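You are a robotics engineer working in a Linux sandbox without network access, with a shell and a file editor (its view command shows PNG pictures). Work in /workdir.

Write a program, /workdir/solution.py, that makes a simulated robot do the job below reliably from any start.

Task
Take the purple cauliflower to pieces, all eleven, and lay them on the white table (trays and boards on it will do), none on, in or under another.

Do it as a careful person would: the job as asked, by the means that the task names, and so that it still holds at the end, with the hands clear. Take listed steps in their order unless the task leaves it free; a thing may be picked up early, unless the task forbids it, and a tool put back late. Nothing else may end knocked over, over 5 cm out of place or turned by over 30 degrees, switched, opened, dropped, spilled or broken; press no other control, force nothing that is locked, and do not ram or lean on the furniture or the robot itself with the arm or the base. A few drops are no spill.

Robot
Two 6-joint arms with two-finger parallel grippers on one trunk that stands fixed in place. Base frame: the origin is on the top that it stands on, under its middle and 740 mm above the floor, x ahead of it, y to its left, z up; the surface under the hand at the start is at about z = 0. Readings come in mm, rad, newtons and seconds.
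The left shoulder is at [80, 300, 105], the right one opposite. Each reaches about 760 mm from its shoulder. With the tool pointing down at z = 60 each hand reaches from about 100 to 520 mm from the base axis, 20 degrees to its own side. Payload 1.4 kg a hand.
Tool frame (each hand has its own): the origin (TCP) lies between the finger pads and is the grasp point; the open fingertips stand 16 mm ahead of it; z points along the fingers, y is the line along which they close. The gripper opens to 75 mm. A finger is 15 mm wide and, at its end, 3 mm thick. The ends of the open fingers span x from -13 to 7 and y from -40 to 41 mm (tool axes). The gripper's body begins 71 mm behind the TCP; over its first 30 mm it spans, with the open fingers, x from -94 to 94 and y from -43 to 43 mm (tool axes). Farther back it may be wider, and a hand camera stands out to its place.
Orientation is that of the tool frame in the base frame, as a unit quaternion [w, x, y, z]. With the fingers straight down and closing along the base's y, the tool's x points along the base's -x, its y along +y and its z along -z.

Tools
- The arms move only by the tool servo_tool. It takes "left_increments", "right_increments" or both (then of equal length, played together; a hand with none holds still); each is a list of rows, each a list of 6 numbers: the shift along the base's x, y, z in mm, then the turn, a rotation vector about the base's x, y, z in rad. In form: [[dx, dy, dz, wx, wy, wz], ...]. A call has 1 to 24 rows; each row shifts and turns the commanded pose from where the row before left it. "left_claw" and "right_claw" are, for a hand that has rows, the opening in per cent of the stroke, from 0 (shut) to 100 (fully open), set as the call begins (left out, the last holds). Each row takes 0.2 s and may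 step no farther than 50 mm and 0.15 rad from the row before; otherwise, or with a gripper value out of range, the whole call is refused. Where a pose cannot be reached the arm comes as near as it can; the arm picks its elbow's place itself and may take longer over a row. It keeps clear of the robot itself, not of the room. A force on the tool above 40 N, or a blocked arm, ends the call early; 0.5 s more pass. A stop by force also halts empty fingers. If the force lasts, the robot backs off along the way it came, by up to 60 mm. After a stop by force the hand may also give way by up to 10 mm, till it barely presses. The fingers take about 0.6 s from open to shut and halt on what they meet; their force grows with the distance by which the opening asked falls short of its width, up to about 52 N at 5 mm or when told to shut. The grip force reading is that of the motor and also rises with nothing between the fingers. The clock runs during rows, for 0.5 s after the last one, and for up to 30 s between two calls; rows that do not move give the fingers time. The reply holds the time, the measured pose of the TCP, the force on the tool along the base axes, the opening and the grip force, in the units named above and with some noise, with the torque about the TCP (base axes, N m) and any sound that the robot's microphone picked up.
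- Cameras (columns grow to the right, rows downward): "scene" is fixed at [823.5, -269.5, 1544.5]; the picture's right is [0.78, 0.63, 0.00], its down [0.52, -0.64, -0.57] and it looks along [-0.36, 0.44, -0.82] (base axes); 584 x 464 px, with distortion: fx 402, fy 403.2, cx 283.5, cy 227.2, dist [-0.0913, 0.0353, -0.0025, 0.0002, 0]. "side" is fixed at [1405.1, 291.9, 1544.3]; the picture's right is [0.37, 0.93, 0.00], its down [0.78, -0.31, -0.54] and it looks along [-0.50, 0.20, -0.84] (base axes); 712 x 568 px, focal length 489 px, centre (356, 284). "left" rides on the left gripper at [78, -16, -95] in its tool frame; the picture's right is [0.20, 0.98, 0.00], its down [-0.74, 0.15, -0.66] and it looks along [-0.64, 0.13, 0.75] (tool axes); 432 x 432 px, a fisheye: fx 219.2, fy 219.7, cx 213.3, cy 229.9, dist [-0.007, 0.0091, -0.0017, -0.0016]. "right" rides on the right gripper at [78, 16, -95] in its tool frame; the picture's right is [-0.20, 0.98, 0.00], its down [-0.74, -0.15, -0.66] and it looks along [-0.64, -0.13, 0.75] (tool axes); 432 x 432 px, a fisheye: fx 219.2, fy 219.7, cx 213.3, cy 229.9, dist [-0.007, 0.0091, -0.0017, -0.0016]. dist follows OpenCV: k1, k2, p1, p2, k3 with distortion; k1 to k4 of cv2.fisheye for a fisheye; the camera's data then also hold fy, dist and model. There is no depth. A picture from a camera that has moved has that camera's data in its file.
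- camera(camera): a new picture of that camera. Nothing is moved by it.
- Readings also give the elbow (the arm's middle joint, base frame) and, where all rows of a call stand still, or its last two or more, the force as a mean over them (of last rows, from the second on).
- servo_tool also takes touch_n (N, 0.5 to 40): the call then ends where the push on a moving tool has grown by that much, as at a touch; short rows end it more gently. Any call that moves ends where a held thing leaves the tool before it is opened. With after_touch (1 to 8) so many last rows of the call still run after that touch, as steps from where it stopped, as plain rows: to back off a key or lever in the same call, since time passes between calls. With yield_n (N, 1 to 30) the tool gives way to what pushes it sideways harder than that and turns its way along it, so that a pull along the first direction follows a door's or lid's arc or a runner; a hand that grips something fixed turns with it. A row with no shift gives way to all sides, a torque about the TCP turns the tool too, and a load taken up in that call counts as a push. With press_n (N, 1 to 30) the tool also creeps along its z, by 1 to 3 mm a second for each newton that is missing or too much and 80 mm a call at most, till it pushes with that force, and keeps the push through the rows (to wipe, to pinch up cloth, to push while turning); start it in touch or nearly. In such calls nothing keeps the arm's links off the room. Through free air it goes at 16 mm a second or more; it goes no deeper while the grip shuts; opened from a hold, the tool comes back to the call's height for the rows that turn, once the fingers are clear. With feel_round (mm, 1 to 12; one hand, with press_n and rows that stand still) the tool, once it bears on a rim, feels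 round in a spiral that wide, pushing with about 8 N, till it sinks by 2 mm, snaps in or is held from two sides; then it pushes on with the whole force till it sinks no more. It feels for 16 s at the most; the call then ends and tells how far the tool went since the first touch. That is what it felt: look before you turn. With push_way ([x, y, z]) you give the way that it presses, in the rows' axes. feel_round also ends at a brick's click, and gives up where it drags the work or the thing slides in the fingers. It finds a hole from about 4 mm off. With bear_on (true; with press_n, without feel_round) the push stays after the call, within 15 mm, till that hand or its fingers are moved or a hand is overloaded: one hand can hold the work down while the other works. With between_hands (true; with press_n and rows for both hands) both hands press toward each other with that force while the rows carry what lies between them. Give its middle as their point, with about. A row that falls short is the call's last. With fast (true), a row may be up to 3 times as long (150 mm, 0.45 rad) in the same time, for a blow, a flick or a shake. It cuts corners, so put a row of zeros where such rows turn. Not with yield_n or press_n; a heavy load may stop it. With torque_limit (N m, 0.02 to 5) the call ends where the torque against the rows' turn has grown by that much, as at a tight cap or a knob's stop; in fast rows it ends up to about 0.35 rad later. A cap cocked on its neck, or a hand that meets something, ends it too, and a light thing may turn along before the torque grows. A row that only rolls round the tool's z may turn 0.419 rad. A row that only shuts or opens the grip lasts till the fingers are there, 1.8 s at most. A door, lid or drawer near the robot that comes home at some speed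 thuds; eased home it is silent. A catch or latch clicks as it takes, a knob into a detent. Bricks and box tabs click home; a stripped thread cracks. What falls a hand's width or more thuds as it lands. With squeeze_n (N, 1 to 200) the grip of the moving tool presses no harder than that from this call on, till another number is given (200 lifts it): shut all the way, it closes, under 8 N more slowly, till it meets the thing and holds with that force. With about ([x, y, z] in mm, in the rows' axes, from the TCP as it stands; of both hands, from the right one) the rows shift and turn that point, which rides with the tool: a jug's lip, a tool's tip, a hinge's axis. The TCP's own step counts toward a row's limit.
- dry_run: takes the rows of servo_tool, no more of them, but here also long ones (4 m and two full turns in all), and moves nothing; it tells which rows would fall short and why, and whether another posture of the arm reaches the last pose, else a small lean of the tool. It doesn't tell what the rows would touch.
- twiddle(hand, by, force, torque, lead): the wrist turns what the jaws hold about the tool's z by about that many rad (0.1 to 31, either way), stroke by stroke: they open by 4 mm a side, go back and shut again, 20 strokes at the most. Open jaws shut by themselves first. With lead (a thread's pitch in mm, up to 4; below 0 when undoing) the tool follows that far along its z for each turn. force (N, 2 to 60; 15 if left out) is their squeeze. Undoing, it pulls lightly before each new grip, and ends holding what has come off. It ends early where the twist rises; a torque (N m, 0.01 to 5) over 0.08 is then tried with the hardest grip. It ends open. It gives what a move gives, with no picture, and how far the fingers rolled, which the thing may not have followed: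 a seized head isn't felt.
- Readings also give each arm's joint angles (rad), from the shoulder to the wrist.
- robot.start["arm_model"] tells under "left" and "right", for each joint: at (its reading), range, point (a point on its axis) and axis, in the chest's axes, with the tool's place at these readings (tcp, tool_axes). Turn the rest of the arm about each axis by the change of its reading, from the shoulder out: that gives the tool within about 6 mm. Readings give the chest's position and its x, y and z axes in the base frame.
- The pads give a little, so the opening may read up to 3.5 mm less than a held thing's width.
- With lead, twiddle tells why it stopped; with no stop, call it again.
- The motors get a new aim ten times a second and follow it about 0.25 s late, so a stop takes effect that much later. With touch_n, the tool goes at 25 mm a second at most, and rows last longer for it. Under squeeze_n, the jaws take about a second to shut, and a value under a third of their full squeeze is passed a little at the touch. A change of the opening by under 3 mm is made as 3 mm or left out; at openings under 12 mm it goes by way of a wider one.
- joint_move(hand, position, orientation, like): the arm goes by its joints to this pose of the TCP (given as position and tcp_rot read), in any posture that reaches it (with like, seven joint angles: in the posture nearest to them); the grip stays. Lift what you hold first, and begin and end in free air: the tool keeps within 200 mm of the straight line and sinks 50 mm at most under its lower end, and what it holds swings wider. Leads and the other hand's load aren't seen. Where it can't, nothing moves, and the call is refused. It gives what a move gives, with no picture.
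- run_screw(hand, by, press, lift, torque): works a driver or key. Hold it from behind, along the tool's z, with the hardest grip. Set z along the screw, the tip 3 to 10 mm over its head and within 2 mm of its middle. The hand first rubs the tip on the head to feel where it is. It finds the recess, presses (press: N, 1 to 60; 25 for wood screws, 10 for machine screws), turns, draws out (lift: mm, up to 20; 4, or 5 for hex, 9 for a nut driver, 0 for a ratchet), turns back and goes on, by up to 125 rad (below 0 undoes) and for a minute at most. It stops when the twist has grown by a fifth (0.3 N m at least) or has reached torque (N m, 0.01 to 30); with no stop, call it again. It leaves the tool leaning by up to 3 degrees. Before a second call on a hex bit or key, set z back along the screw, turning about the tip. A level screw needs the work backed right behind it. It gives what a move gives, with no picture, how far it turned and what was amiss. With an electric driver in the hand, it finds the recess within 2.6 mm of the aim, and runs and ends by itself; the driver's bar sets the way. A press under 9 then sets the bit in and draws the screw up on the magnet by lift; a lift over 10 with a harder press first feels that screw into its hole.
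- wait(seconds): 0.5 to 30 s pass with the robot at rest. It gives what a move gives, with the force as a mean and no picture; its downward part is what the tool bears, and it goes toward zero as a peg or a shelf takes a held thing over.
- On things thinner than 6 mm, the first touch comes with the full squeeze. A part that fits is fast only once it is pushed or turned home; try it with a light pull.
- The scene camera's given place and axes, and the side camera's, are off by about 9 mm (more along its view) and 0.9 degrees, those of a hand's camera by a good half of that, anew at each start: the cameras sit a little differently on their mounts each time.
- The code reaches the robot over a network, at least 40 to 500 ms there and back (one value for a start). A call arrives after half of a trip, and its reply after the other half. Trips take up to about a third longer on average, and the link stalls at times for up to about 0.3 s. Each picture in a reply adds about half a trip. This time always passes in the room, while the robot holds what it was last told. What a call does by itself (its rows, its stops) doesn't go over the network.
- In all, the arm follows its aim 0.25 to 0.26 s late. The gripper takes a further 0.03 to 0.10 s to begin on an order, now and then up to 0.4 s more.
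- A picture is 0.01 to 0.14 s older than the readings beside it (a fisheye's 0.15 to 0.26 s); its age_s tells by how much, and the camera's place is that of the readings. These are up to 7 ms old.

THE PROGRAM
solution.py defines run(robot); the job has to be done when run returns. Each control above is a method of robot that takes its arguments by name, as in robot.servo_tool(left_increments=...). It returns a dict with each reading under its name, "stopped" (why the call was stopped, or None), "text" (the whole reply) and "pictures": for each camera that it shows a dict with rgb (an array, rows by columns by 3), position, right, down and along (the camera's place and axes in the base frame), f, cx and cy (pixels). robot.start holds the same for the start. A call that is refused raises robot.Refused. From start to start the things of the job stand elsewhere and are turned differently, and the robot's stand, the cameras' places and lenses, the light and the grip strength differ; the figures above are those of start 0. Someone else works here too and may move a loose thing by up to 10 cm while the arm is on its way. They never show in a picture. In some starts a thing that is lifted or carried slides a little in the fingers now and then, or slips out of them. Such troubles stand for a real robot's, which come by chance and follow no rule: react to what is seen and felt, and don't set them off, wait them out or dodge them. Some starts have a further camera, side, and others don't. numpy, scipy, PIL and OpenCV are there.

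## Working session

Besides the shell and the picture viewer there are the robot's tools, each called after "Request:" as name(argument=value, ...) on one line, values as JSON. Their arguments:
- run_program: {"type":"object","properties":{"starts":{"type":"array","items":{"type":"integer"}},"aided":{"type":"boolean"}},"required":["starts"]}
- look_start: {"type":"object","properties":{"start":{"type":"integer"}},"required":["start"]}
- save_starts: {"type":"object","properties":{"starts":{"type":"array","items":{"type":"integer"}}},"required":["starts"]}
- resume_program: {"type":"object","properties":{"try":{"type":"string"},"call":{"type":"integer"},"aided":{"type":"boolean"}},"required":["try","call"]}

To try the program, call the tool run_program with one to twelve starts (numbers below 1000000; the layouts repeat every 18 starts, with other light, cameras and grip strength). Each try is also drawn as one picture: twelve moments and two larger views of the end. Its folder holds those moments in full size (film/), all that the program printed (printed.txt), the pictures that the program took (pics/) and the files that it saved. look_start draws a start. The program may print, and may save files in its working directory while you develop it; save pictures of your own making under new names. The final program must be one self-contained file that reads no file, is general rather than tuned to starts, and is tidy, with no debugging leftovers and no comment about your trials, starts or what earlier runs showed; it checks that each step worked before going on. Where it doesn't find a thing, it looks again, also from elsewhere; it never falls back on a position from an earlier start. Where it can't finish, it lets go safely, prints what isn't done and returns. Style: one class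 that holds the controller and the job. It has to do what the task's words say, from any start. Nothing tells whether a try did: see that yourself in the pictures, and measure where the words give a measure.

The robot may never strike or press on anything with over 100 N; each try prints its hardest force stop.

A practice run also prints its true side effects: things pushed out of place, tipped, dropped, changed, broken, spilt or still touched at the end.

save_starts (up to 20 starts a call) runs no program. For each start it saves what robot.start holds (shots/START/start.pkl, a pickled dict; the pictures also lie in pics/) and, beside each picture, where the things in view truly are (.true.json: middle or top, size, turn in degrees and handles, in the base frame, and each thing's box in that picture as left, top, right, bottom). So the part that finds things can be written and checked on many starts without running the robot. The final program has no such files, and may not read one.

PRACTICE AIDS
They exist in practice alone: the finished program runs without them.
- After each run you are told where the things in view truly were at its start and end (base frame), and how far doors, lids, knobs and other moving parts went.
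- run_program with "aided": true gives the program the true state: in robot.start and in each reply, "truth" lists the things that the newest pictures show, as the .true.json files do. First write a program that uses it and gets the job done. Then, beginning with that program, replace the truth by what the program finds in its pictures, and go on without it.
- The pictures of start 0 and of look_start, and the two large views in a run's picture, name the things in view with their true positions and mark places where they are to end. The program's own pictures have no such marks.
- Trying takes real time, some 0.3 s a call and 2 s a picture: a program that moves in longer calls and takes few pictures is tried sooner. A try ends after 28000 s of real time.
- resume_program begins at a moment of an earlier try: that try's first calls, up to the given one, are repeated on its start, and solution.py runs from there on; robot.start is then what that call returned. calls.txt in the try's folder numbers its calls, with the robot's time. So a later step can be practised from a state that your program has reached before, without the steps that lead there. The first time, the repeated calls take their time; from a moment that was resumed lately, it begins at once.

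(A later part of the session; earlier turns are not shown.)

```bash
cd /workdir/src && cat find.py face.py arm.py grips.py stage.py
```

```text
def blobs(view, least):
    """The purple patches of a picture, the largest first, each as its pixels."""
    count, labels, stats, _ = cv2.connectedComponentsWithStats(view.mask)
    order = [i for i in np.argsort(-stats[:, cv2.CC_STAT_AREA]) if i and stats[i, cv2.CC_STAT_AREA] >= least]
    return [np.argwhere(labels == i)[:, ::-1].astype(float) for i in order]


def at_height(view, camera, pixels, height):
    """Where the rays through pixels meet a level plane."""
    ways = rays(view, pixels) @ camera[:3, :3].T
    return camera[:3, 3] + ways * ((height - camera[2, 3]) / np.minimum(ways[..., 2:], -0.02))


def find_board(view, camera, near):
    """The pose of the top of the yellow board round a point, roughly; None if there is none."""
    grid = np.stack(np.meshgrid(np.arange(-240, 241, 3.0), np.arange(-240, 241, 3.0), [0]), -1)[:, :, 0] + [*near[:2], BOARD[2]]
    pixels = project(view, apply(inv(camera), grid))
    known = within(view, pixels) & (sample(view.dark + view.mask, pixels) < 0.5)
    vote = (np.clip((sample(view.yellow, pixels) - 0.22) * 10, -1, 1) * known).astype(np.float32)
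    tried = []
    for turn in np.radians(np.arange(0, 180, 4)):
        inside = (np.abs((grid - grid[80, 80])[25:-25, 25:-25] @ rot(turn * Z)) < BOARD).all(-1)
        _, score, _, (u, v) = cv2.minMaxLoc(cv2.filter2D(vote, -1, inside.astype(np.float32) / inside.sum()))
        tried.append((score, pose(grid[v, u], rot(turn * Z))))
    score, B = max(tried, key=lambda item: item[0])
    return B if score > 0.25 else None


def recognise(view, camera, blob, parts, rests, board):
    """Finds the head that makes a purple patch by trying it in each resting pose at every turn round the vertical."""
    real = np.zeros_like(view.grey)
    real[blob[:, 1].astype(int), blob[:, 0].astype(int)] = 1
    tried = []
    for rest in rests:
        for turn in np.radians(np.arange(0, 360, 15)):
            T = pose(axes=rot(turn * Z)) @ rest
            dome = apply(T, SHAPE.cells[np.isin(SHAPE.owner, list(parts))]).mean(0)
            T = pose(at_height(view, camera, blob.mean(0), dome[2]) - dome) @ T
            for again in (True, False):
                mask = render(view, inv(camera) @ T, parts)[0]
                if again and mask.any():
                    real_at, drawn_at = at_height(view, camera, [blob.mean(0), np.argwhere(mask).mean(0)[::-1]], dome[2])
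                    T = pose(real_at - drawn_at) @ T
            tried.append(((mask * real).sum() / np.maximum(mask, real).sum(), T))
    best, B = (None, None, 0.0), None if board is None else inv(camera) @ board
    for _, T in sorted(tried, key=lambda item: -item[0])[:8]:
        best = max(best, track(view, inv(camera) @ T, B, parts, (10, 0.1), (20, 10, 5, 3)), key=lambda fit: fit[2])
        if best[2] > 0.7:
            break
    return best


def aligned(view, T, parts):
    """A rough pose of the head in the camera's frame, moved so that it covers the purple patch that suits it best."""
    drawn = np.argwhere(render(view, T, parts)[0] > view.dark)[:, ::-1]
    near = [blob for blob in blobs(view, len(drawn) / 3) if len(drawn) and norm(blob.mean(0) - drawn.mean(0)) < 130]
    if not near:
        return T
    middle = apply(T, np.mean([SHAPE.bodies[name].middle for name in parts], 0))
    was, now = rays(view, [drawn.mean(0), near[0].mean(0)])
    scale = np.clip(np.sqrt(len(drawn) / len(near[0])), 0.7, 1.4)
    return pose(scale * rot(np.cross(was, now)) @ middle - middle) @ T


def census(view, T, parts, possible):
    """The parts that a head at T has, going by which florets add their purple to its outline."""
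    drawn, usable = render(view, T, parts)[0], ndimage.maximum_filter(view.dark, 7) == 0
    for name in possible:
        changed = parts.replace(name, '') if name in parts else name + parts
        other = render(view, T, changed)[0]
        area = ndimage.binary_erosion(drawn > other if name in parts else other > drawn, iterations=4) & usable
        if area.sum() > 250 and (view.mask[area].mean() < 0.15 if name in parts else view.mask[area].mean() > 0.9):
            parts, drawn = changed, other
    return parts


def recount(view, T, B, parts, possible, slack):
    """Like track, from a rough pose, for a head that may have other florets than was thought. Also returns its parts."""
    def fit(parts):
        return (*max((track(view, start, B, parts, slack) for start in (T, aligned(view, T, parts))), key=lambda fit: fit[2]), parts)

    best = fit(parts)
    if best[2] < 0.42 and len(parts) > 2:
        fewer = max((fit(parts.replace(name, '')) for name in parts if name != CORE), key=lambda fit: fit[2])
        best = fewer if fewer[2] > 0.55 else best
    counted = census(view, best[0], best[3], possible) if best[2] > 0.3 else best[3]
    if counted not in (best[3], CORE):
        best = (*track(view, *best[:2], counted, slack), counted)
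    return best


def fingertip(view, apex, root):
    """The pixel of a dark fingertip's apex before a light ground, near where apex and root of the finger are expected."""
    along = unit(apex - root)
    across = np.array([-along[1], along[0]])
    ahead, aside = np.arange(-45, 30, 0.25), np.arange(-32, 32.1, 0.25)
    strip = sample(cv2.GaussianBlur(view.grey, (0, 0), 0.5), apex + ahead[:, None, None] * along + aside[:, None] * across)
    light, dark, base = np.percentile(strip[-120:], 60), np.percentile(strip[:80], 8), slice(0, 40)
    for _ in range(2):
        labels, count = ndimage.label(strip < (light + dark) / 2)
        sizes = np.bincount(labels[base].ravel(), minlength=count + 2)
        finger = labels == 1 + sizes[1:].argmax()
        top = np.flatnonzero(finger.any(1)).max(initial=0)
        if not 60 < top < len(ahead) - 24:
            return None
        column = np.nonzero(finger[top - 6:top + 1])[1].mean()
        light = np.median(strip[top + 8:top + 24, max(0, int(column) - 20):int(column) + 20])
        dark, base = np.percentile(strip[top - 60:top][finger[top - 60:top]], 25), slice(top - 60, top - 20)
    return apex + ahead[top] * along + (aside[0] + 0.25 * column) * across


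def true_mount(view, mount, gap):
    """Corrects a hand camera's pose in the tool's frame by where the two fingertips show; None if they do not fit."""
    tips = np.array([[7, side * (gap / 2 + 1.3), 16] for side in (-1, 1)])
    expected = [project(view, apply(inv(mount), points)) for points in (tips, tips * [1, 1.12, 1] - 30 * Z)]
    seen = [fingertip(view, apex, root) for apex, root in zip(*expected)]
    if seen[0] is None or seen[1] is None:
        return None

    def moved(x):
        return pose(mount[:3, 3] + x[:3], rot(np.radians(x[3:])) @ mount[:3, :3])

    def misses(x):
        return np.r_[(project(view, apply(inv(moved(x)), tips)) - seen).ravel() / 0.4, x[:3] / 6, x[3:] / 0.4]

    fit = least_squares(misses, np.zeros(6))
    return moved(fit.x) if np.abs(fit.fun).max() < 3 else None


@functools.lru_cache(None)
def face_edges(parts):
    """Points round what is left of the upright cut face and round its hole, the outward direction and a weight for each."""
    drawn = np.zeros((440, 640), np.uint8)
    for corners, value in [(FACE[name], 1) for name in set(parts) & set(FACE)] + [(HOLE, 0)]:
        drawn = cv2.morphologyEx(drawn, cv2.MORPH_CLOSE, np.ones((5, 5)))
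        cv2.fillPoly(drawn, [np.round(4 * (np.reshape(corners, (-1, 2)) + [60, 10])).astype(np.int32)], value)
    rim = np.vstack([ring[::8 if len(ring) > 200 else 5, 0] for ring in cv2.findContours(drawn, cv2.RETR_LIST, cv2.CHAIN_APPROX_NONE)[0]])
    down, right = np.gradient(cv2.GaussianBlur(drawn.astype(np.float32), (0, 0), 3))
    out = -unit(np.c_[sample(right, rim), np.zeros(len(rim)), sample(down, rim)])
    points = np.c_[rim[:, 0] / 4 - 60, np.zeros(len(rim)), rim[:, 1] / 4 - 10]
    return points, out, np.where(norm(points - [-15, 0, 17], axis=1) < 8.5, 1.5, 1)


def track_face(view, T, parts, slack=(10.0, 0.08)):
    """Fits the head's pose in the camera's frame to the edges of its cut face. Returns it, and the share that fits."""
    points, outward, worth = face_edges(parts)
    pit = np.array([[-18.5, 0, 19.7], [-16, 0, 18.7], [-13.5, 0, 17], [-21, 0, 14], [-15, 0, 11], [-5, 0, 11], [-7, 0, 18], [-10, 0, 23]])
    middle, start = points.mean(0), T
    light = cv2.GaussianBlur(np.log(view.soft + 30), (0, 0), 0.8)
    slopes = [np.gradient(light[..., colour])[::-1] for colour in range(3)]
    cream = cv2.GaussianBlur(1 - np.maximum(view.dark, view.purple > 0.11).astype(np.float32), (0, 0), 1.0)

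    def rounded(pixels):
        return tuple(np.moveaxis(np.round(pixels).astype(int).clip(0, np.array(light.shape[1::-1]) - 1), -1, 0)[::-1])

    def seen_at(T):
        pixels = project(view, apply(T, points))
        along = unit(project(view, apply(T, points + 0.5 * np.cross(Y, outward))) - pixels)[..., ::-1] * [-1, 1]
        return pixels, along * np.sign(dot(along, project(view, apply(T, points + 0.5 * outward)) - pixels))[..., None]

    def edginess(pixels, out):
        at = rounded(pixels)
        drop = np.array([-right[at] * out[..., 0] - down[at] * out[..., 1] for right, down in slopes])
        twist = np.array([right[at] * out[..., 1] - down[at] * out[..., 0] for right, down in slopes])
        strength = np.maximum(drop - np.abs(twist), -0.5 * drop - np.abs(twist)).max(0).clip(0, None)
        return strength / (strength + 0.02) * cream[rounded(pixels - 2.5 * out)]

    def pit_depth(T):
        level = light[..., 1][rounded(project(view, apply(T, pit)))]
        return np.clip((np.sort(level[..., 3:])[..., 1] - level[..., :3].mean(-1) - 0.5 * np.ptp(level[..., 3:], axis=-1)) / 0.3, 0, 1)

    def merit(T):
        off = inv(start) @ T
        far = (norm(apply(off, middle) - middle, axis=-1) / slack[0]) ** 2 + (norm(rotvec(off), axis=-1) / slack[1]) ** 2
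        return edginess(*seen_at(T)) @ worth / worth.sum() + 0.15 * pit_depth(T) - 0.003 * far

    def moved(T, x):
        return T @ pose(x[..., :3]) @ pose(pit[1]) @ pose(axes=rot(x[..., 3:])) @ pose(-pit[1])

    def refined(T):
        for reach in (5, 3, 2):
            pixels, out = seen_at(T)
            steps = np.arange(-reach, reach + 0.1, 0.5)
            profile = edginess(pixels[:, None] + out[:, None] * steps[:, None], out[:, None])
            share = np.clip(profile - 0.8 * profile.max(1, keepdims=True), 0, None) * (np.abs(steps - steps[profile.argmax(1), None]) < 2)
            found, weight = pixels + out * (share @ steps / (share.sum(1) + 1e-9))[:, None], profile.max(1) * worth

            def misses(x):
                miss = dot(project(view, apply(moved(T, x), points)) - found, out)
                off = inv(start) @ moved(T, x)
                return np.r_[weight * miss / np.sqrt(1 + np.abs(miss)), (apply(off, middle) - middle) / slack[0], rotvec(off) / slack[1]]

            T = moved(T, least_squares(misses, np.zeros(6), x_scale=np.repeat([1, 0.02], 3), max_nfev=8).x)
        return T

    sight = unit(apply(start, pit[1]))
    sides = np.arange(-3 * slack[0] - 6, 3 * slack[0] + 6, 1.0)
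    shifted_poses = pose(np.stack(np.meshgrid(sides, sides), -1).reshape(-1, 2) @ frame(sight, Y)[:, :2].T) @ start
    promise = merit(shifted_poses) + 0.3 * pit_depth(shifted_poses)
    random, fits = np.random.default_rng(0), []
    for _ in range(3):
        tried = shifted_poses[promise.argmax(), None]
        promise[norm(shifted_poses[:, :3, 3] - tried[0, :3, 3], axis=1) < 7] = -9
        for spread in (1.3, 0.8, 0.5, 0.3, 0.15):
            x = random.normal(size=(700, 7)) * np.r_[np.full(3, 0.4 + spread / 2), np.full(3, spread * slack[1]), spread * slack[0]]
            parents = np.resize(tried, (700, 4, 4))
            tried = np.vstack([tried, pose(x[:, 6:] * unit(apply(parents, pit[1]))) @ moved(parents, x[:, :6])])
            tried = tried[np.argsort(-merit(tried))[:int(20 * spread)]]
        fits.append(refined(tried[0]))
    T = max(fits, key=merit)
    covered = sample(view.dark, seen_at(T)[0]).mean()
    return T, float(edginess(*seen_at(T)).mean() / max(0.6, 1 - covered) + 0.1 * (pit_depth(T) - 0.7))


# ---------------------------------------------------------------- the arms

HANDS = ('left', 'right')
OTHER = dict(left='right', right='left')
JOINTS = [0, 1, 3, 4, 5, 6]
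STIFFNESS = np.array([80e3, 80e3, 80e3, 10e3, 10e3, 10e3])  # N mm for each rad that a joint is off its aim
TIP = np.array([2.0, 0, 16])
FLIP = pose(axes=rot(np.pi * Z))
POLE = np.array([10.0, 0])


def elbow_room(points):
    """How far points lie inside the space over the table that is free of walls, and from the robot's pole."""
    return np.min([700 - points[..., 0], 425 - np.abs(points[..., 1]), points[..., 0] + 190,
                   norm(points[..., :2] - POLE, axis=-1) - 55], 0).min(-1)


def make_arm(model, chest):
    axes = unit(np.array(model['axis'])[JOINTS]) @ chest[:3, :3].T
    points = apply(chest, np.array(model['point'])[JOINTS])
    tool = chest @ pose(model['tcp'], square(np.array(model['tool_axes']).T))
    wrist = points[5] + axes[5] * dot(points[4] - points[5], axes[5])
    arm = SimpleNamespace(
        home=np.array(model['at'])[JOINTS], limits=np.array(model['range'])[JOINTS].T, axes=axes, points=points, tool=tool,
        cross=np.array([np.cross(np.eye(3), axis) for axis in axes]), wrist=apply(inv(tool), wrist),
        lengths=norm(np.diff(np.vstack([points[1:4], wrist]), axis=0), axis=1))
    arm.zero = bearings(arm, tool)[0]
    arm.signs = np.sign(np.diag(bearings(arm, forward(arm, arm.home + 0.1 * np.eye(6))[0])[0] - arm.zero))
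    return arm


def forward(arm, angles):
    """The tool's pose, and a point and the direction of each joint's axis, for one posture or many."""
    change = (angles - arm.home)[..., None, None]
    turns = np.eye(3) + np.sin(change) * arm.cross + (1 - np.cos(change)) * (arm.cross @ arm.cross)
    R, shift, points, axes = np.eye(3), 0, np.empty(angles.shape + (3,)), np.empty(angles.shape + (3,))
    for i in range(6):
        points[..., i, :], axes[..., i, :] = R @ arm.points[i] + shift, R @ arm.axes[i]
        R = R @ turns[..., i, :, :]
        shift = points[..., i, :] - R @ arm.points[i]
    return pose(shift, R) @ arm.tool, points, axes


def joint_errors(arms, pairs, levels):
    """How far each joint of both arms stands off its reading, going by sightings of the head.

    The two sightings of a pair show it in one place, and those in levels show it upright on the board."""
    def misses(x):
        def seen(sight):
            return forward(arms[sight.hand], sight.angles + x.reshape(2, 6)[HANDS.index(sight.hand)])[0] @ sight.head
        found = [x / 0.04]
        for A, B in (map(seen, pair) for pair in pairs):
            found += [(apply(A, [15, -20, 20]) - apply(B, [15, -20, 20])) / 5, rotvec(A @ inv(B)) / 0.035]
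        for A in map(seen, levels):
            found += [(apply(A, [20, -30, 0]) - BOARD)[2:] / 4, A[:2, 2] / 0.02]
        return np.concatenate(found)

    return dict(zip(HANDS, least_squares(misses, np.zeros(12), loss='soft_l1', f_scale=2, x_scale=0.04).x.reshape(2, 6)))


def bearings(arm, T):
    """The six angles that a pose of the tool asks of an ideal arm, and how far the wrist is inside its reach."""
    wrist, z = apply(T, arm.wrist) - arm.points[0], T[..., :3, 2]
    ahead = unit(wrist * [1, 1, 0])
    aside = np.cross(Z, ahead)
    hand = unit(z - aside * dot(z, aside)[..., None])
    upper, fore, short = arm.lengths
    shoulder = arm.points[1] - arm.points[0]
    out = dot(wrist - short * hand, ahead) - norm(shoulder[:2])
    up = wrist[..., 2] - short * hand[..., 2] - shoulder[2]
    bend = np.arccos(np.clip((out ** 2 + up ** 2 - upper ** 2 - fore ** 2) / (2 * upper * fore), -1, 0.94))
    lift = np.arctan2(up, out) + np.arctan2(fore * np.sin(bend), upper + fore * np.cos(bend))
    pitch = np.arctan2(dot(hand, ahead), -hand[..., 2]) - lift + bend
    hinge = np.cross(aside, hand)
    roll = np.arctan2(dot(T[..., :3, 1], hinge), dot(T[..., :3, 0], hinge))
    angles = [np.arctan2(ahead[..., 1], ahead[..., 0]), lift, bend, pitch, np.arcsin(dot(z, aside).clip(-1, 1)), roll]
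    return np.stack(angles, -1), np.minimum(upper + fore - np.hypot(out, up), dot(wrist, ahead) - 100)


def posture(arm, T):
    """Rough joint angles for one pose or many, and how far inside their limits they lie."""
    angles, slack = bearings(arm, T)
    angles = arm.home + arm.signs * (angles - arm.zero)
    margin = np.minimum(angles - arm.limits[0], arm.limits[1] - angles) - [0, 0, 0, 0, 0.2, 0]
    return angles, np.minimum(margin.min(-1), (slack - 10) / 150)


def jacobian(T, points, axes):
    return np.vstack([np.cross(axes, T[:3, 3] - points).T, axes.T])


def inverse(arm, goal, angles, margin=0.03):
    """Joint angles for a pose of the tool, sought from the given ones; None if there are none."""
    scale = np.repeat([1.0, 200.0], 3)
    for _ in range(40):
        T, points, axes = forward(arm, angles)
        miss = np.r_[goal[:3, 3] - T[:3, 3], rotvec(goal[:3, :3] @ T[:3, :3].T)] * scale
        if norm(miss) < 0.1:
            return angles
        J = jacobian(T, points, axes) * scale[:, None]
        step = np.linalg.solve(J.T @ J + 25 * np.eye(6), J.T @ miss)
        angles = np.clip(angles + step * min(1, 0.4 / np.abs(step).max()), arm.limits[0] + margin, arm.limits[1] - margin)
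    return None


def strain(arm, angles, point, force):
    """How far the joints' aims must lie ahead for the hand to exert a force at a point (both in the base frame)."""
    _, points, axes = forward(arm, angles)
    return dot(np.cross(axes, point[..., None, :] - points), force[..., None, :]) / STIFFNESS


def finger_points(gap, spacing=12):
    """Points on the two fingers, in the tool's frame."""
    outline = []
    for z in np.r_[np.arange(16, -26, -spacing), -38, -58]:
        edges = np.interp(-z, [-16, -6, 4, 25, 38, 54], [-3, -12, -21, -40, -60, -95]), np.interp(-z, [-16, 18], [7, 11])
        outline += [(x, z) for x in np.linspace(*edges, int((edges[1] - edges[0]) / (spacing * (1.6 - z / 30))) + 2)]
    x, z = np.array(outline).T
    thick = np.interp(-z, [-16, 8, 42, 70], [3, 5, 28, 15])
    points = np.vstack([np.c_[x, side * (1e-3 + share * thick), z] for side in (-1, 1) for share in (0, 1)])
    return points + np.sign(points * Y) * np.asarray(gap)[..., None, None] / 2


def palm_points(camera):
    """Points on the rest of a gripper, with its camera."""
    ring = np.radians(np.arange(0, 360, 45))
    points = [[(x, y, z) for x in (-90, -55, -22, 10) for y in (-50, 0, 50) for z in (-82, -65)]]
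    points += [np.c_[36 * np.cos(ring) - 44.5, 36 * np.sin(ring), np.full(8, z)] for z in (-100, -135, -170, -205)]
    points.append([camera * share + (1 - share) * np.array([10, 0, -110]) for share in (0, 0.35, 0.7)])
    points.append([camera + [2 + x, y, z - 5] for x in (-14, 14) for y in (-14, 14) for z in (-14, 14)])
    return np.vstack(points)


def hand_points(gap, camera):
    return np.vstack([finger_points(gap), palm_points(camera)])


# ---------------------------------------------------------------- grips, in the head's frame

# A floret comes off along z, so they are taken from the top down. For each: where the tip of the finger on its lower
# side goes, the way that the fingers point, the way to the other finger, the opening to come with, the force with
# which that tip is worked into a seam, and the least opening of a grip that goes deep enough to hold.
GRIPS = dict(
    D=([26, -43, 70], [-0.15, 0.2, -0.96], [-0.12, 1, 0], 49, 10, 12),
    G=([-23, -15, 68], [0.24, 0.25, -0.94], [0.96, 0, 0.25], 39, 12, 19),
    B=([75, -13, 36], [-0.72, 0.23, -0.66], [-0.68, -0.05, 0.73], 50, 12, 22),
    I=([-36, -21, 19], [0.42, 0.25, -0.88], [0.9, 0.03, 0.43], 42, 5, 19),
    J=([-23, -34, -10], [0.8, 0.6, 0], Z, 62, 0, 25),
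    H=([-7, -43, -9], [0.6, 0.8, 0], Z, 68, 0, 25),
    E=([-5, -54, 39], [-0.36, 0.68, -0.64], [0.78, 0.59, 0.19], 58, 0, 12),
    F=([19.5, -47, -10], [0.02, 1, 0], Z, 58, 0, 22),
    C=([43, -35, -10], [-0.52, 0.85, 0], Z, 58, 0, 22),
    A=([56.5, -12, -10], [-0.97, 0.24, 0], Z, 52, 0, 19))
TAPER = 0.35  # rad from a tool's z to the middle line of its fingers


def both_rolls(middle, axes, lean=0.0, **rest):
    """The two grips that have their fingertips on either side of a point; side tells which finger is the lower one."""
    rolls = axes @ rot(-lean * Y), axes @ FLIP[:3, :3] @ rot(-lean * Y)
    return [SimpleNamespace(pose=pose(middle - R @ TIP, R), side=side, **rest) for side, R in zip((-1, 1), rolls)]


def grips_on(name, parts, swings=(0, -0.2, 0.2, -0.4, 0.4)):
    """Ways to take a floret, each with a measure of its faults."""
    tip, z, y, gap, push, _ = GRIPS[name]
    axes, grips = frame(z, y), []
    pivot = tip + axes @ [0, gap / 2 + 1.5, -10 * (push == 0)]
    for swing in swings:
        R = axes @ rot(swing * Y)
        grips += both_rolls(pivot + R[:, 2] * 10 * (push == 0), R, TAPER * (y is Z), name=name, tip=np.array(tip, float), gap=gap,
                            push=push, fault=(swing / 0.3) ** 2)
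    for grip in grips:
        fingers = apply(grip.pose, np.vstack([finger_points(gap - 18, 5) - margin * X for margin in (0, 4)]))
        for other in set(parts) - {name, CORE} if not push else ():
            grip.fault += (max(0, 7 - distance_to(SHAPE.bodies[other], fingers).min()) / 2) ** 2
    return grips


def stem_grips(parts):
    """Ways to take the stem, with one pad on a cut face and the broad side of the fingers away from the florets."""
    grips = []
    for closing, aside in ((-Y, Z), (Z, -Y)):
        for lean in np.radians(np.arange(-90, 91, 15)):
            z = np.cos(lean) * X - np.sin(lean) * aside
            middle = (-41 if set(parts) & set('IJ') else -36) * X + 11.5 * closing + 5.5 * aside + 4 * z
            grips += both_rolls(middle, frame(z, closing), name=STEM, gap=42, push=0, fault=5 + lean ** 2)
    return [grip for grip in grips if grip.pose[0, 0] > -0.1]


def core_grip(hand):
    """How a hand holds the core: from the upright cut face, between its underside and the seat of floret D."""
    return both_rolls([16.5, -19, 17.5], frame(-Y, Z), 0.3, name=CORE, gap=58, push=0, fault=0)[hand == 'left']


def root_of(name):
    return HEART + ROOT * SHAPE.axis.get(name, 0)


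def resting_poses(parts):
    """The ways in which what is left of the head may lie on a level top, the steadiest first."""
    points = np.vstack([SHAPE.bodies[name].points for name in parts])
    middle = np.average([SHAPE.bodies[name].middle for name in parts], 0, [1 + 1.5 * (name == CORE) for name in parts])
    ways = np.vstack([-Z, Y, SPHERE])
    height = ((points - middle) @ ways.T).max(0)
    steady = height < np.where(ways @ ways.T > 0.94, height, 999).min(1) + 1.5
    downs = [0, 1]
    for i in np.argsort(height):
        if steady[i] and (ways[downs] @ ways[i]).max() < 0.92:
            downs.append(i)
    return [pose((height[i] + middle @ ways[i]) * Z, frame(-ways[i], np.cross(ways[i], [1, 0, 0.01])).T) for i in downs]


# ---------------------------------------------------------------- where the two hands work together

PULL = 27  # N; no floret is pulled harder
BRUISE = 35.5  # N; nor does a finger press harder on one
LAG = 0.43  # rad; an arm counts as blocked when a joint is much farther than this from its aim
KNUCKLES = np.array([(0, 0, 16), (-90, -50, -70), (-90, 50, -70), (10, -55, -70), (10, 55, -70), (100, 0, -105),
                     (-80, 0, -205), (-10, 0, -205), (-45, -36, -205), (-45, 36, -205)], float)


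def strain_cost(arm, T, point, force):
    """How awkward it is for an arm to reach tool poses and to pull there; also the middle line of the arm."""
    angles, margin = posture(arm, T)
    bent = angles + strain(arm, angles, point, force)
    (_, joints, _), (sprung, sprung_joints, _) = forward(arm, angles), forward(arm, bent)
    away, away_margin = posture(arm, back(T, 70))
    margin = np.min([margin, away_margin, np.minimum(bent - arm.limits[0], arm.limits[1] - bent).min(1)], 0)
    points = np.concatenate([apply(T, KNUCKLES), apply(sprung, KNUCKLES), apply(sprung, [[0, 0, 70]])], 1)
    links = np.concatenate([joints[:, 2:], sprung_joints[:, 2:], forward(arm, away)[1][:, 2:]], 1)
    room = np.min([points[..., 2].min(1) - 80, links[..., 2].min(1) - 110, elbow_room(points) - 30, elbow_room(links) - 60], 0)
    jump = norm(sprung[:, :3, 3] - T[:, :3, 3], axis=1)
    cost = (np.maximum(0, 0.2 - margin) / 0.06) ** 2 + (np.maximum(0, -room) / 8) ** 2 + jump / 60
    cost += (np.maximum(0, np.maximum(np.abs(bent - angles).max(1), 0.8 * norm(bent - angles, axis=1)) - LAG) / 0.04) ** 2
    return cost, angles, np.concatenate([joints[:, 2:], (joints[:, 2:3] + joints[:, 3:4]) / 2], 1)


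def stage(arms, hold, grips, faults, point, pull, up, random, near):
    """A pose of the head in which one arm, near to a posture, can hold it and the other can pull along its z at a point.

    The longer up is, the more is it kept upright. Returns the pose, the number of the grip that the other arm takes, and the cost."""
    count = 4000
    T = pose(random.uniform([250, -120, 130], [500, 120, 280], (count, 3)), Rotation.random(count, random).as_matrix())
    picks = random.integers(len(grips), size=count)
    for spread in np.geomspace(0.5, 0.04, 7):
        force, heart = pull * T[:, :3, 2], apply(T, point)
        fits = strain_cost(arms[0], T @ hold, heart, -force), strain_cost(arms[1], T @ grips[picks], heart, force)
        room = norm(fits[0][2][:, :, None] - fits[1][2][:, None], axis=3).min((1, 2))
        cost = fits[0][0] + fits[1][0] + faults[picks] + (np.maximum(0, 130 - room) / 10) ** 2 + heart[:, 2] / 150
        cost += (heart[:, 1] / 150) ** 2 + (norm(up) - T[:, 2, :3] @ up) ** 2 + 0.15 * norm(fits[0][1] - near, axis=1)
        best = np.argsort(cost)[:int(300 * spread)]
        result = T[best[0]], picks[best[0]], cost[best[0]]
        parents = np.resize(best, 1500)
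        T, picks, size = T[parents], picks[parents], spread * (np.arange(1500) >= len(best))[:, None]
        T = pose(T[:, :3, 3] + 100 * size * random.normal(size=(1500, 3)), rot(size * random.normal(size=(1500, 3))) @ T[:, :3, :3])
        picks = np.where(random.random(1500) < 0.5 * size[:, 0], random.integers(len(grips), size=1500), picks)
    return result
```

```bash
cd /workdir/src && cat ctl.py
```

```text
# ---------------------------------------------------------------- the controller and the job

TRIES = 8  # for each part


class Trouble(Exception):
    """A step did not work."""


class Cook:
    """Drives both arms and does the job."""

    def __init__(self, robot):
        self.robot = robot
        self.now = dict(robot.start)
        self.random = np.random.default_rng(0)
        chest = pose(self.now['chest position'], np.array(self.now['chest axes']).T)
        self.ideal = {hand: make_arm(self.now['arm_model'][hand], chest) for hand in HANDS}  # the arms as they are read
        self.arm = dict(self.ideal)  # and as they are thought to be
        self.pairs, self.levels = [], []
        self.told = {hand: self.reading(hand) for hand in HANDS}  # the commanded poses
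        self.aim = dict(self.told)  # and where they truly lie
        self.nominal = {hand: inv(self.reading(hand)) @ make_view(self.now['pictures'][hand]).pose for hand in HANDS}
        self.mount = dict(self.nominal)
        self.mounts = {hand: [] for hand in HANDS}
        for hand in HANDS:
            self.check_mount(hand, make_view(self.now['pictures'][hand]))
        self.parts = FLORETS + CORE
        self.head = {}  # the head's pose as each hand has seen it
        self.board = {}  # and that of the board's top
        self.tray = pose([0, 9999, 0])  # the board's top, as last seen
        self.laid = []  # places of loose pieces on the table
        self.carrier = None  # the hand that carries the head
        self.held = None  # and the part by which it does so
        self.stance = {}
        self.failures = dict.fromkeys(self.parts + STEM, 0)
        self.load = {hand: np.empty((0, 3)) for hand in HANDS}  # points on what a hand carries, in its frame
        self.loose = 0  # how many florets were heard to come loose and are not yet taken away

    # -- readings

    def reading(self, hand):
        w, x, y, z = self.now[hand + '_tcp_rot']
        return pose(self.now[hand + '_position'], Rotation.from_quat([x, y, z, w]).as_matrix())

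    def correction(self, hand, angles):
        """The motion that takes the tool from where it is read to where it is thought to be."""
        return forward(self.arm[hand], angles)[0] @ inv(forward(self.ideal[hand], angles)[0])

    def tool(self, hand):
        return self.correction(hand, self.angles(hand)) @ self.reading(hand)

    def angles(self, hand):
        return np.array(self.now[hand + '_joint angles'])[JOINTS]

    def gap(self, hand):
        return self.now[hand + '_finger_gap']

    def force(self, hand):
        return np.array(self.now.get(hand + '_mean force', self.now[hand + '_contact_force']))

    def call(self, control, **arguments):
        try:
            reply = getattr(self.robot, control)(**arguments)
        except self.robot.Refused as refusal:
            raise Trouble(f'a call was refused: {refusal}') from refusal
        before = self.tool(self.carrier or HANDS[0])
        if control == 'servo_tool':
            self.now = {key: value for key, value in self.now.items() if 'mean' not in key}
        self.now.update(reply)
        if self.carrier:
            old = self.head[self.carrier]
            new = self.tool(self.carrier) @ inv(before) @ old
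            self.head = {hand: shifted(new, old, T) for hand, T in self.head.items()}
        self.loose = max(0, self.loose + reply['text'].count('pop') - reply['text'].count('snap'))
        return reply

    # -- moving

    def as_read(self, hand, path):
        """The poses that an arm has to be told for its tool to go along a path."""
        angles, told = self.angles(hand), []
        for T in path:
            found = inverse(self.arm[hand], T, angles, -0.5)
            angles = angles if found is None else found
            told.append(inv(self.correction(hand, angles)) @ T)
        return told

    def play(self, paths, rest=0, **options):
        """Takes hands through lists of poses, together. False if the move was stopped."""
        length = max(map(len, paths.values())) + rest
        told = {hand: [self.told[hand]] + self.as_read(hand, path + path[-1:] * (length - len(path)))
                for hand, path in paths.items()}
        rows = {hand: [] for hand in paths}
        for i in range(length):
            count = int(max(max(np.array(apart(*path[i:i + 2])) / [48, 0.145]) for path in told.values())) + 1
            for hand, path in told.items():
                A, B = path[i:i + 2]
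                row = np.r_[B[:3, 3] - A[:3, 3], rotvec(B[:3, :3] @ A[:3, :3].T)] / count
                rows[hand] += [(row * (np.abs(row).max() > 0.002)).tolist()] * count
        for first in range(0, max(map(len, rows.values())), 24):
            chunk = {hand + '_increments': rows[hand][first:first + 24] for hand in paths}
            if self.call('servo_tool', **chunk, **options)['stopped']:
                for hand in paths:
                    self.told[hand], self.aim[hand] = self.reading(hand), self.tool(hand)
                return False
        for hand in paths:
            self.told[hand], self.aim[hand] = told[hand][-1], paths[hand][-1]
        return True

    def line(self, hand, goal, step=20, rest=1, **options):
        distance, angle = apart(self.aim[hand], goal)
        count = int(max(distance / step, angle / 0.12)) + 1
        return self.play({hand: [between(self.aim[hand], goal, (i + 1) / count) for i in range(count)]}, rest, **options)

    def offset(self, hand, goal):
        """The aim that would bring the tool from where it is to a goal, the sag staying as it is."""
        return shifted(self.aim[hand], self.tool(hand), goal)

    def settle(self, hand, goal, within_mm=1.0, tries=4, **options):
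        for _ in range(tries):
            distance, angle = apart(self.tool(hand), goal)
            if distance < within_mm and angle < 0.02:
                break
            self.line(hand, between(self.aim[hand], self.offset(hand, goal), 0.9), 8, **options)

    def sag(self, hand):
        """How far each joint is from its aim."""
        aim, now = (inverse(self.arm[hand], T, self.angles(hand), 0) for T in (self.aim[hand], self.tool(hand)))
        return np.zeros(6) if aim is None or now is None else aim - now

    def loaded(self, hand, goal, force, point, sag):
        """The aim at which the tool, held back at a goal, pushes with a force at one of its points."""
        angles = inverse(self.arm[hand], goal, self.angles(hand), -0.3)
        if angles is None:
            raise Trouble('a pose is out of reach')
        T, points, axes = forward(self.arm[hand], angles)
        return forward(self.arm[hand], angles + sag + np.cross(axes, apply(T, point) - points) @ force / STIFFNESS)[0]

    def jaws(self, hand, gap, rows=4, **options):
        return self.play({hand: [self.aim[hand]] * rows}, **{hand + '_claw': float(np.clip(gap / 0.75, 0, 100))}, **options)

    def body(self, hand, angles, gap=75):
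        """Points on a hand, and the middle line of its arm."""
        T, joints, _ = forward(self.arm[hand], angles)
        links = np.vstack([np.linspace(a, b, 6) for a, b in zip(joints[1:], joints[2:])])
        return apply(T, np.vstack([hand_points(gap, self.nominal[hand][:3, 3]), self.load[hand]])), links

    def clearance(self, hand, angles, others, gap=75, floor=None):
        """The least room between an arm in a posture and the table, the robot itself and the head."""
        points, links = self.body(hand, angles, gap)
        shoulder = self.arm[hand].points[0]
        if floor is None:
            floor = 55 if self.head else 110
        room = [points[:, 2].min() - floor, links[6:, 2].min() - 58, norm((links[-7] - shoulder)[:2]) - 90,
                elbow_room(points), elbow_room(links) - 35,
                norm(points - np.c_[np.tile(shoulder[:2], (len(points), 1)), points[:, 2].clip(0, 130)], axis=1).min() - 75,
                cdist(points, links[:8]).min() - 50, cdist(points, others[0]).min() - 35, cdist(links, others[1]).min() - 100,
                cdist(points, others[1]).min() - 60, cdist(links, others[0]).min() - 60]
        if self.head and self.carrier != hand:
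            local = apply(inv(self.head[hand]), points)
            near = local[norm(local - HEART, axis=1) < 130]
            room += [distance_to(SHAPE.bodies[name], near).min(initial=99) - 10 for name in self.parts]
        return min(room)

    def others(self, hand):
        other = OTHER[hand]
        return self.body(other, self.angles(other), self.gap(other))

    def solve(self, hand, goal):
        """Joint angles for a pose of the tool; None if it is out of reach."""
        arm = self.arm[hand]
        for seed in (self.angles(hand), arm.home, arm.home + 1.6 * np.eye(6)[5], arm.home - 1.6 * np.eye(6)[5]):
            angles = inverse(arm, goal, seed)
            if angles is not None:
                return angles
        return None

    def nearest(self, hand, goal):
        """A pose of the tool within reach that is near to a given one."""
        arm = self.arm[hand]
        if self.solve(hand, goal) is None and posture(arm, goal)[1] > -0.4:
            return forward(arm, posture(arm, goal)[0].clip(arm.limits[0] + 0.06, arm.limits[1] - 0.06))[0]
        return goal

    def travel(self, hand, goal, **options):
        """Takes a hand to a pose through free air, by its joints."""
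        arm, others = self.arm[hand], self.others(hand)
        first = inverse(arm, self.aim[hand], self.angles(hand))
        first, last = self.angles(hand) if first is None else first, self.solve(hand, goal)
        if last is None:
            raise Trouble('a pose is out of reach')

        def steps(way, size):
            return np.vstack([np.linspace(a, b, int(np.abs(b - a).max() / size) + 2)[1:] for a, b in zip(way, way[1:])])

        def room(angles):
            return self.clearance(hand, angles, others)

        def limited(angles):
            return np.clip(angles, arm.limits[0] + 0.03, arm.limits[1] - 0.03)

        def escape(angles):
            way = [angles]
            while len(way) < 9 and room(way[-1]) < 20:
                way.append(max(limited(way[-1] + 0.06 * unit(self.random.normal(size=(24, 6)))), key=room))
            return way

        for wanted in (15, 8, 0, -8):
            leaving, coming = escape(first), escape(last)[::-1]
            least = min(wanted, room(leaving[-1]) - 2, room(coming[0]) - 2)
            for attempt in range(200):
                vias = np.linspace(leaving[-1], coming[0], 3 + attempt % 2)[1:-1]
                vias += self.random.normal(0, min(0.1 + attempt / 100, 0.7), vias.shape) * (attempt > 0)
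                way = steps([leaving[-1], *limited(vias), coming[0]], 0.075)
                if all(room(angles) > least for angles in self.random.permutation(way)):
                    way = [*leaving[1:], *way, *coming[1:]][:-1]
                    if not self.play({hand: [forward(arm, angles)[0] for angles in way] + [goal]}, 2, **options):
                        raise Trouble('the arm was stopped on its way')
                    if (np.array(apart(self.tool(hand), goal)) > [60, 0.35]).any():
                        self.told[hand], self.aim[hand] = self.reading(hand), self.tool(hand)
                        raise Trouble('the arm did not arrive')
                    return
        raise Trouble('no free way')

    def park(self, hand):
        """Takes a hand up to its own side."""
        base = self.arm[hand].points[0]
        goal = pose([base[0] + 330, 1.05 * base[1], 250], frame([0.7, 0, -0.7], Y))
        if apart(self.aim[hand], goal)[0] > 1:
            self.travel(hand, goal, **{hand + '_claw': 100})

    def carry(self, hand, part=None):
        """Notes which hand now has the head, if any, and by which part."""
        if self.carrier:
            self.load[self.carrier] = np.empty((0, 3))
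        self.carrier, self.held, self.board = hand, part, {}
        if hand:
            points = np.vstack([SHAPE.bodies[name].points for name in self.parts])
            self.load[hand] = apply(inv(self.tool(hand)) @ self.head[hand], convex(points).points)

    def note_parts(self, parts):
        """Notes which parts the head still has."""
        self.loose = max(0, self.loose + min(0, len(parts) - len(self.parts)))
        self.parts = parts

    # -- seeing

    def check_mount(self, hand, view):
        """Notes how a hand's camera sits on it, going by the open fingers in its picture."""
        if self.gap(hand) > 70 and len(self.mounts[hand]) < 5:
            mount = true_mount(view, self.nominal[hand], self.gap(hand))
            if mount is not None:
                self.mounts[hand].append(mount)
                self.mount[hand] = min(self.mounts[hand][::-1], key=lambda a: sum(apart(a, b)[0] for b in self.mounts[hand]))

    def picture(self, hand):
        """A new picture from a hand, and the pose of its camera."""
        view = make_view(self.call('camera', camera=hand)['pictures'][hand])
        self.check_mount(hand, view)
        return view, self.correction(hand, self.angles(hand)) @ view.pose @ inv(self.nominal[hand]) @ self.mount[hand]

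    def sighting(self, hand):
        """Where the head is from a hand, and how that arm stands."""
        angles = self.angles(hand)
        return SimpleNamespace(hand=hand, angles=angles, head=inv(forward(self.arm[hand], angles)[0]) @ self.head[hand])

    def calibrate(self, hand, earlier=None):
        """Refines the arms' models by the head as a hand has just seen it, and as it was seen or is held by the other."""
        if self.carrier or earlier:
            self.pairs.append((self.sighting(hand), earlier or self.sighting(self.carrier)))
        if self.board:
            self.levels.append(self.sighting(hand))
        for each, errors in joint_errors(self.ideal, self.pairs, self.levels).items():
            before, angles = self.tool(each), inverse(self.arm[each], self.aim[each], self.angles(each), -0.5)
            self.arm[each] = SimpleNamespace(**{**vars(self.ideal[each]), 'home': self.ideal[each].home - errors})
            self.aim[each] = self.correction(each, self.angles(each) if angles is None else angles) @ self.told[each]
            for poses in (self.head, self.board):
                if each in poses:
                    poses[each] = self.tool(each) @ inv(before) @ poses[each]
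        self.share(hand)

    def share(self, hand):
        """Has both hands go by what one has seen of a head that lies on the table."""
        if not self.carrier:
            self.head = dict.fromkeys(HANDS, self.head[hand])
            self.board = dict.fromkeys(self.board, self.board.get(hand))

    def eye_pose(self, hand, target, distance, side=0.0):
        """A free pose from which a hand's camera looks down at a point."""
        others, choices = self.others(hand), []
        toward = unit((target - self.arm[hand].points[0]) * [1, 1, 0])
        for farther, swing, lean in itertools.product((0, 35, 70, 105), (0, 0.5, -0.5, 1, -1), (0.44, 0.18, 0.7, 0.95)):
            ahead = rot((side + swing) * Z) @ toward
            along = np.sin(lean) * ahead - np.cos(lean) * Z
            goal = pose(target - (distance + farther) * along, frame(along, ahead) @ rot(-0.3 * X)) @ inv(self.nominal[hand])
            angles = inverse(self.arm[hand], goal, self.arm[hand].home)
            if angles is not None:
                choices.append((self.clearance(hand, angles, others), goal))
                if choices[-1][0] > 15:
                    return goal
        if not choices or max(room for room, _ in choices) < 5:
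            raise Trouble('no place to look from')
        return max(choices, key=lambda choice: choice[0])[1]

    def follow(self, hand, slack, face=False, count=False, guesses=()):
        """Looks at the head where it is expected and notes where it is, and on request which florets it has.

        It goes by the cut face if told to or if that is what shows, else by the dome. False if it is not seen there."""
        view, camera = self.picture(hand)
        head, board, parts = self.head[hand], self.board.get(hand), self.parts
        starts = [inv(camera) @ H for H in (head, *guesses)]
        if face or unit(apply(inv(head), camera[:3, 3]) - [15, 0, 30])[1] > 0.55:
            T, score = max((track_face(view, T, parts, slack) for T in starts), key=lambda fit: fit[1])
            B = None
        else:
            if board is not None:
                P = inv(head) @ board
                board = inv(camera) @ head @ pose(P[:3, 3] * [1, 1, 0], rot(np.arctan2(P[1, 0], P[0, 0]) * Z))
            if count:
                possible = FLORETS.replace('D', '') if self.carrier else FLORETS
                T, B, score, parts = recount(view, starts[0], board, parts, possible, slack)
            else:
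                T, B, score = max((track(view, T, board, parts, slack) for T in starts), key=lambda fit: fit[2])
        if score > 0.42:
            self.head[hand] = camera @ T
            self.note_parts(parts)
            if B is not None:
                self.board[hand] = camera @ B
            self.share(hand)
        return score > 0.42
```

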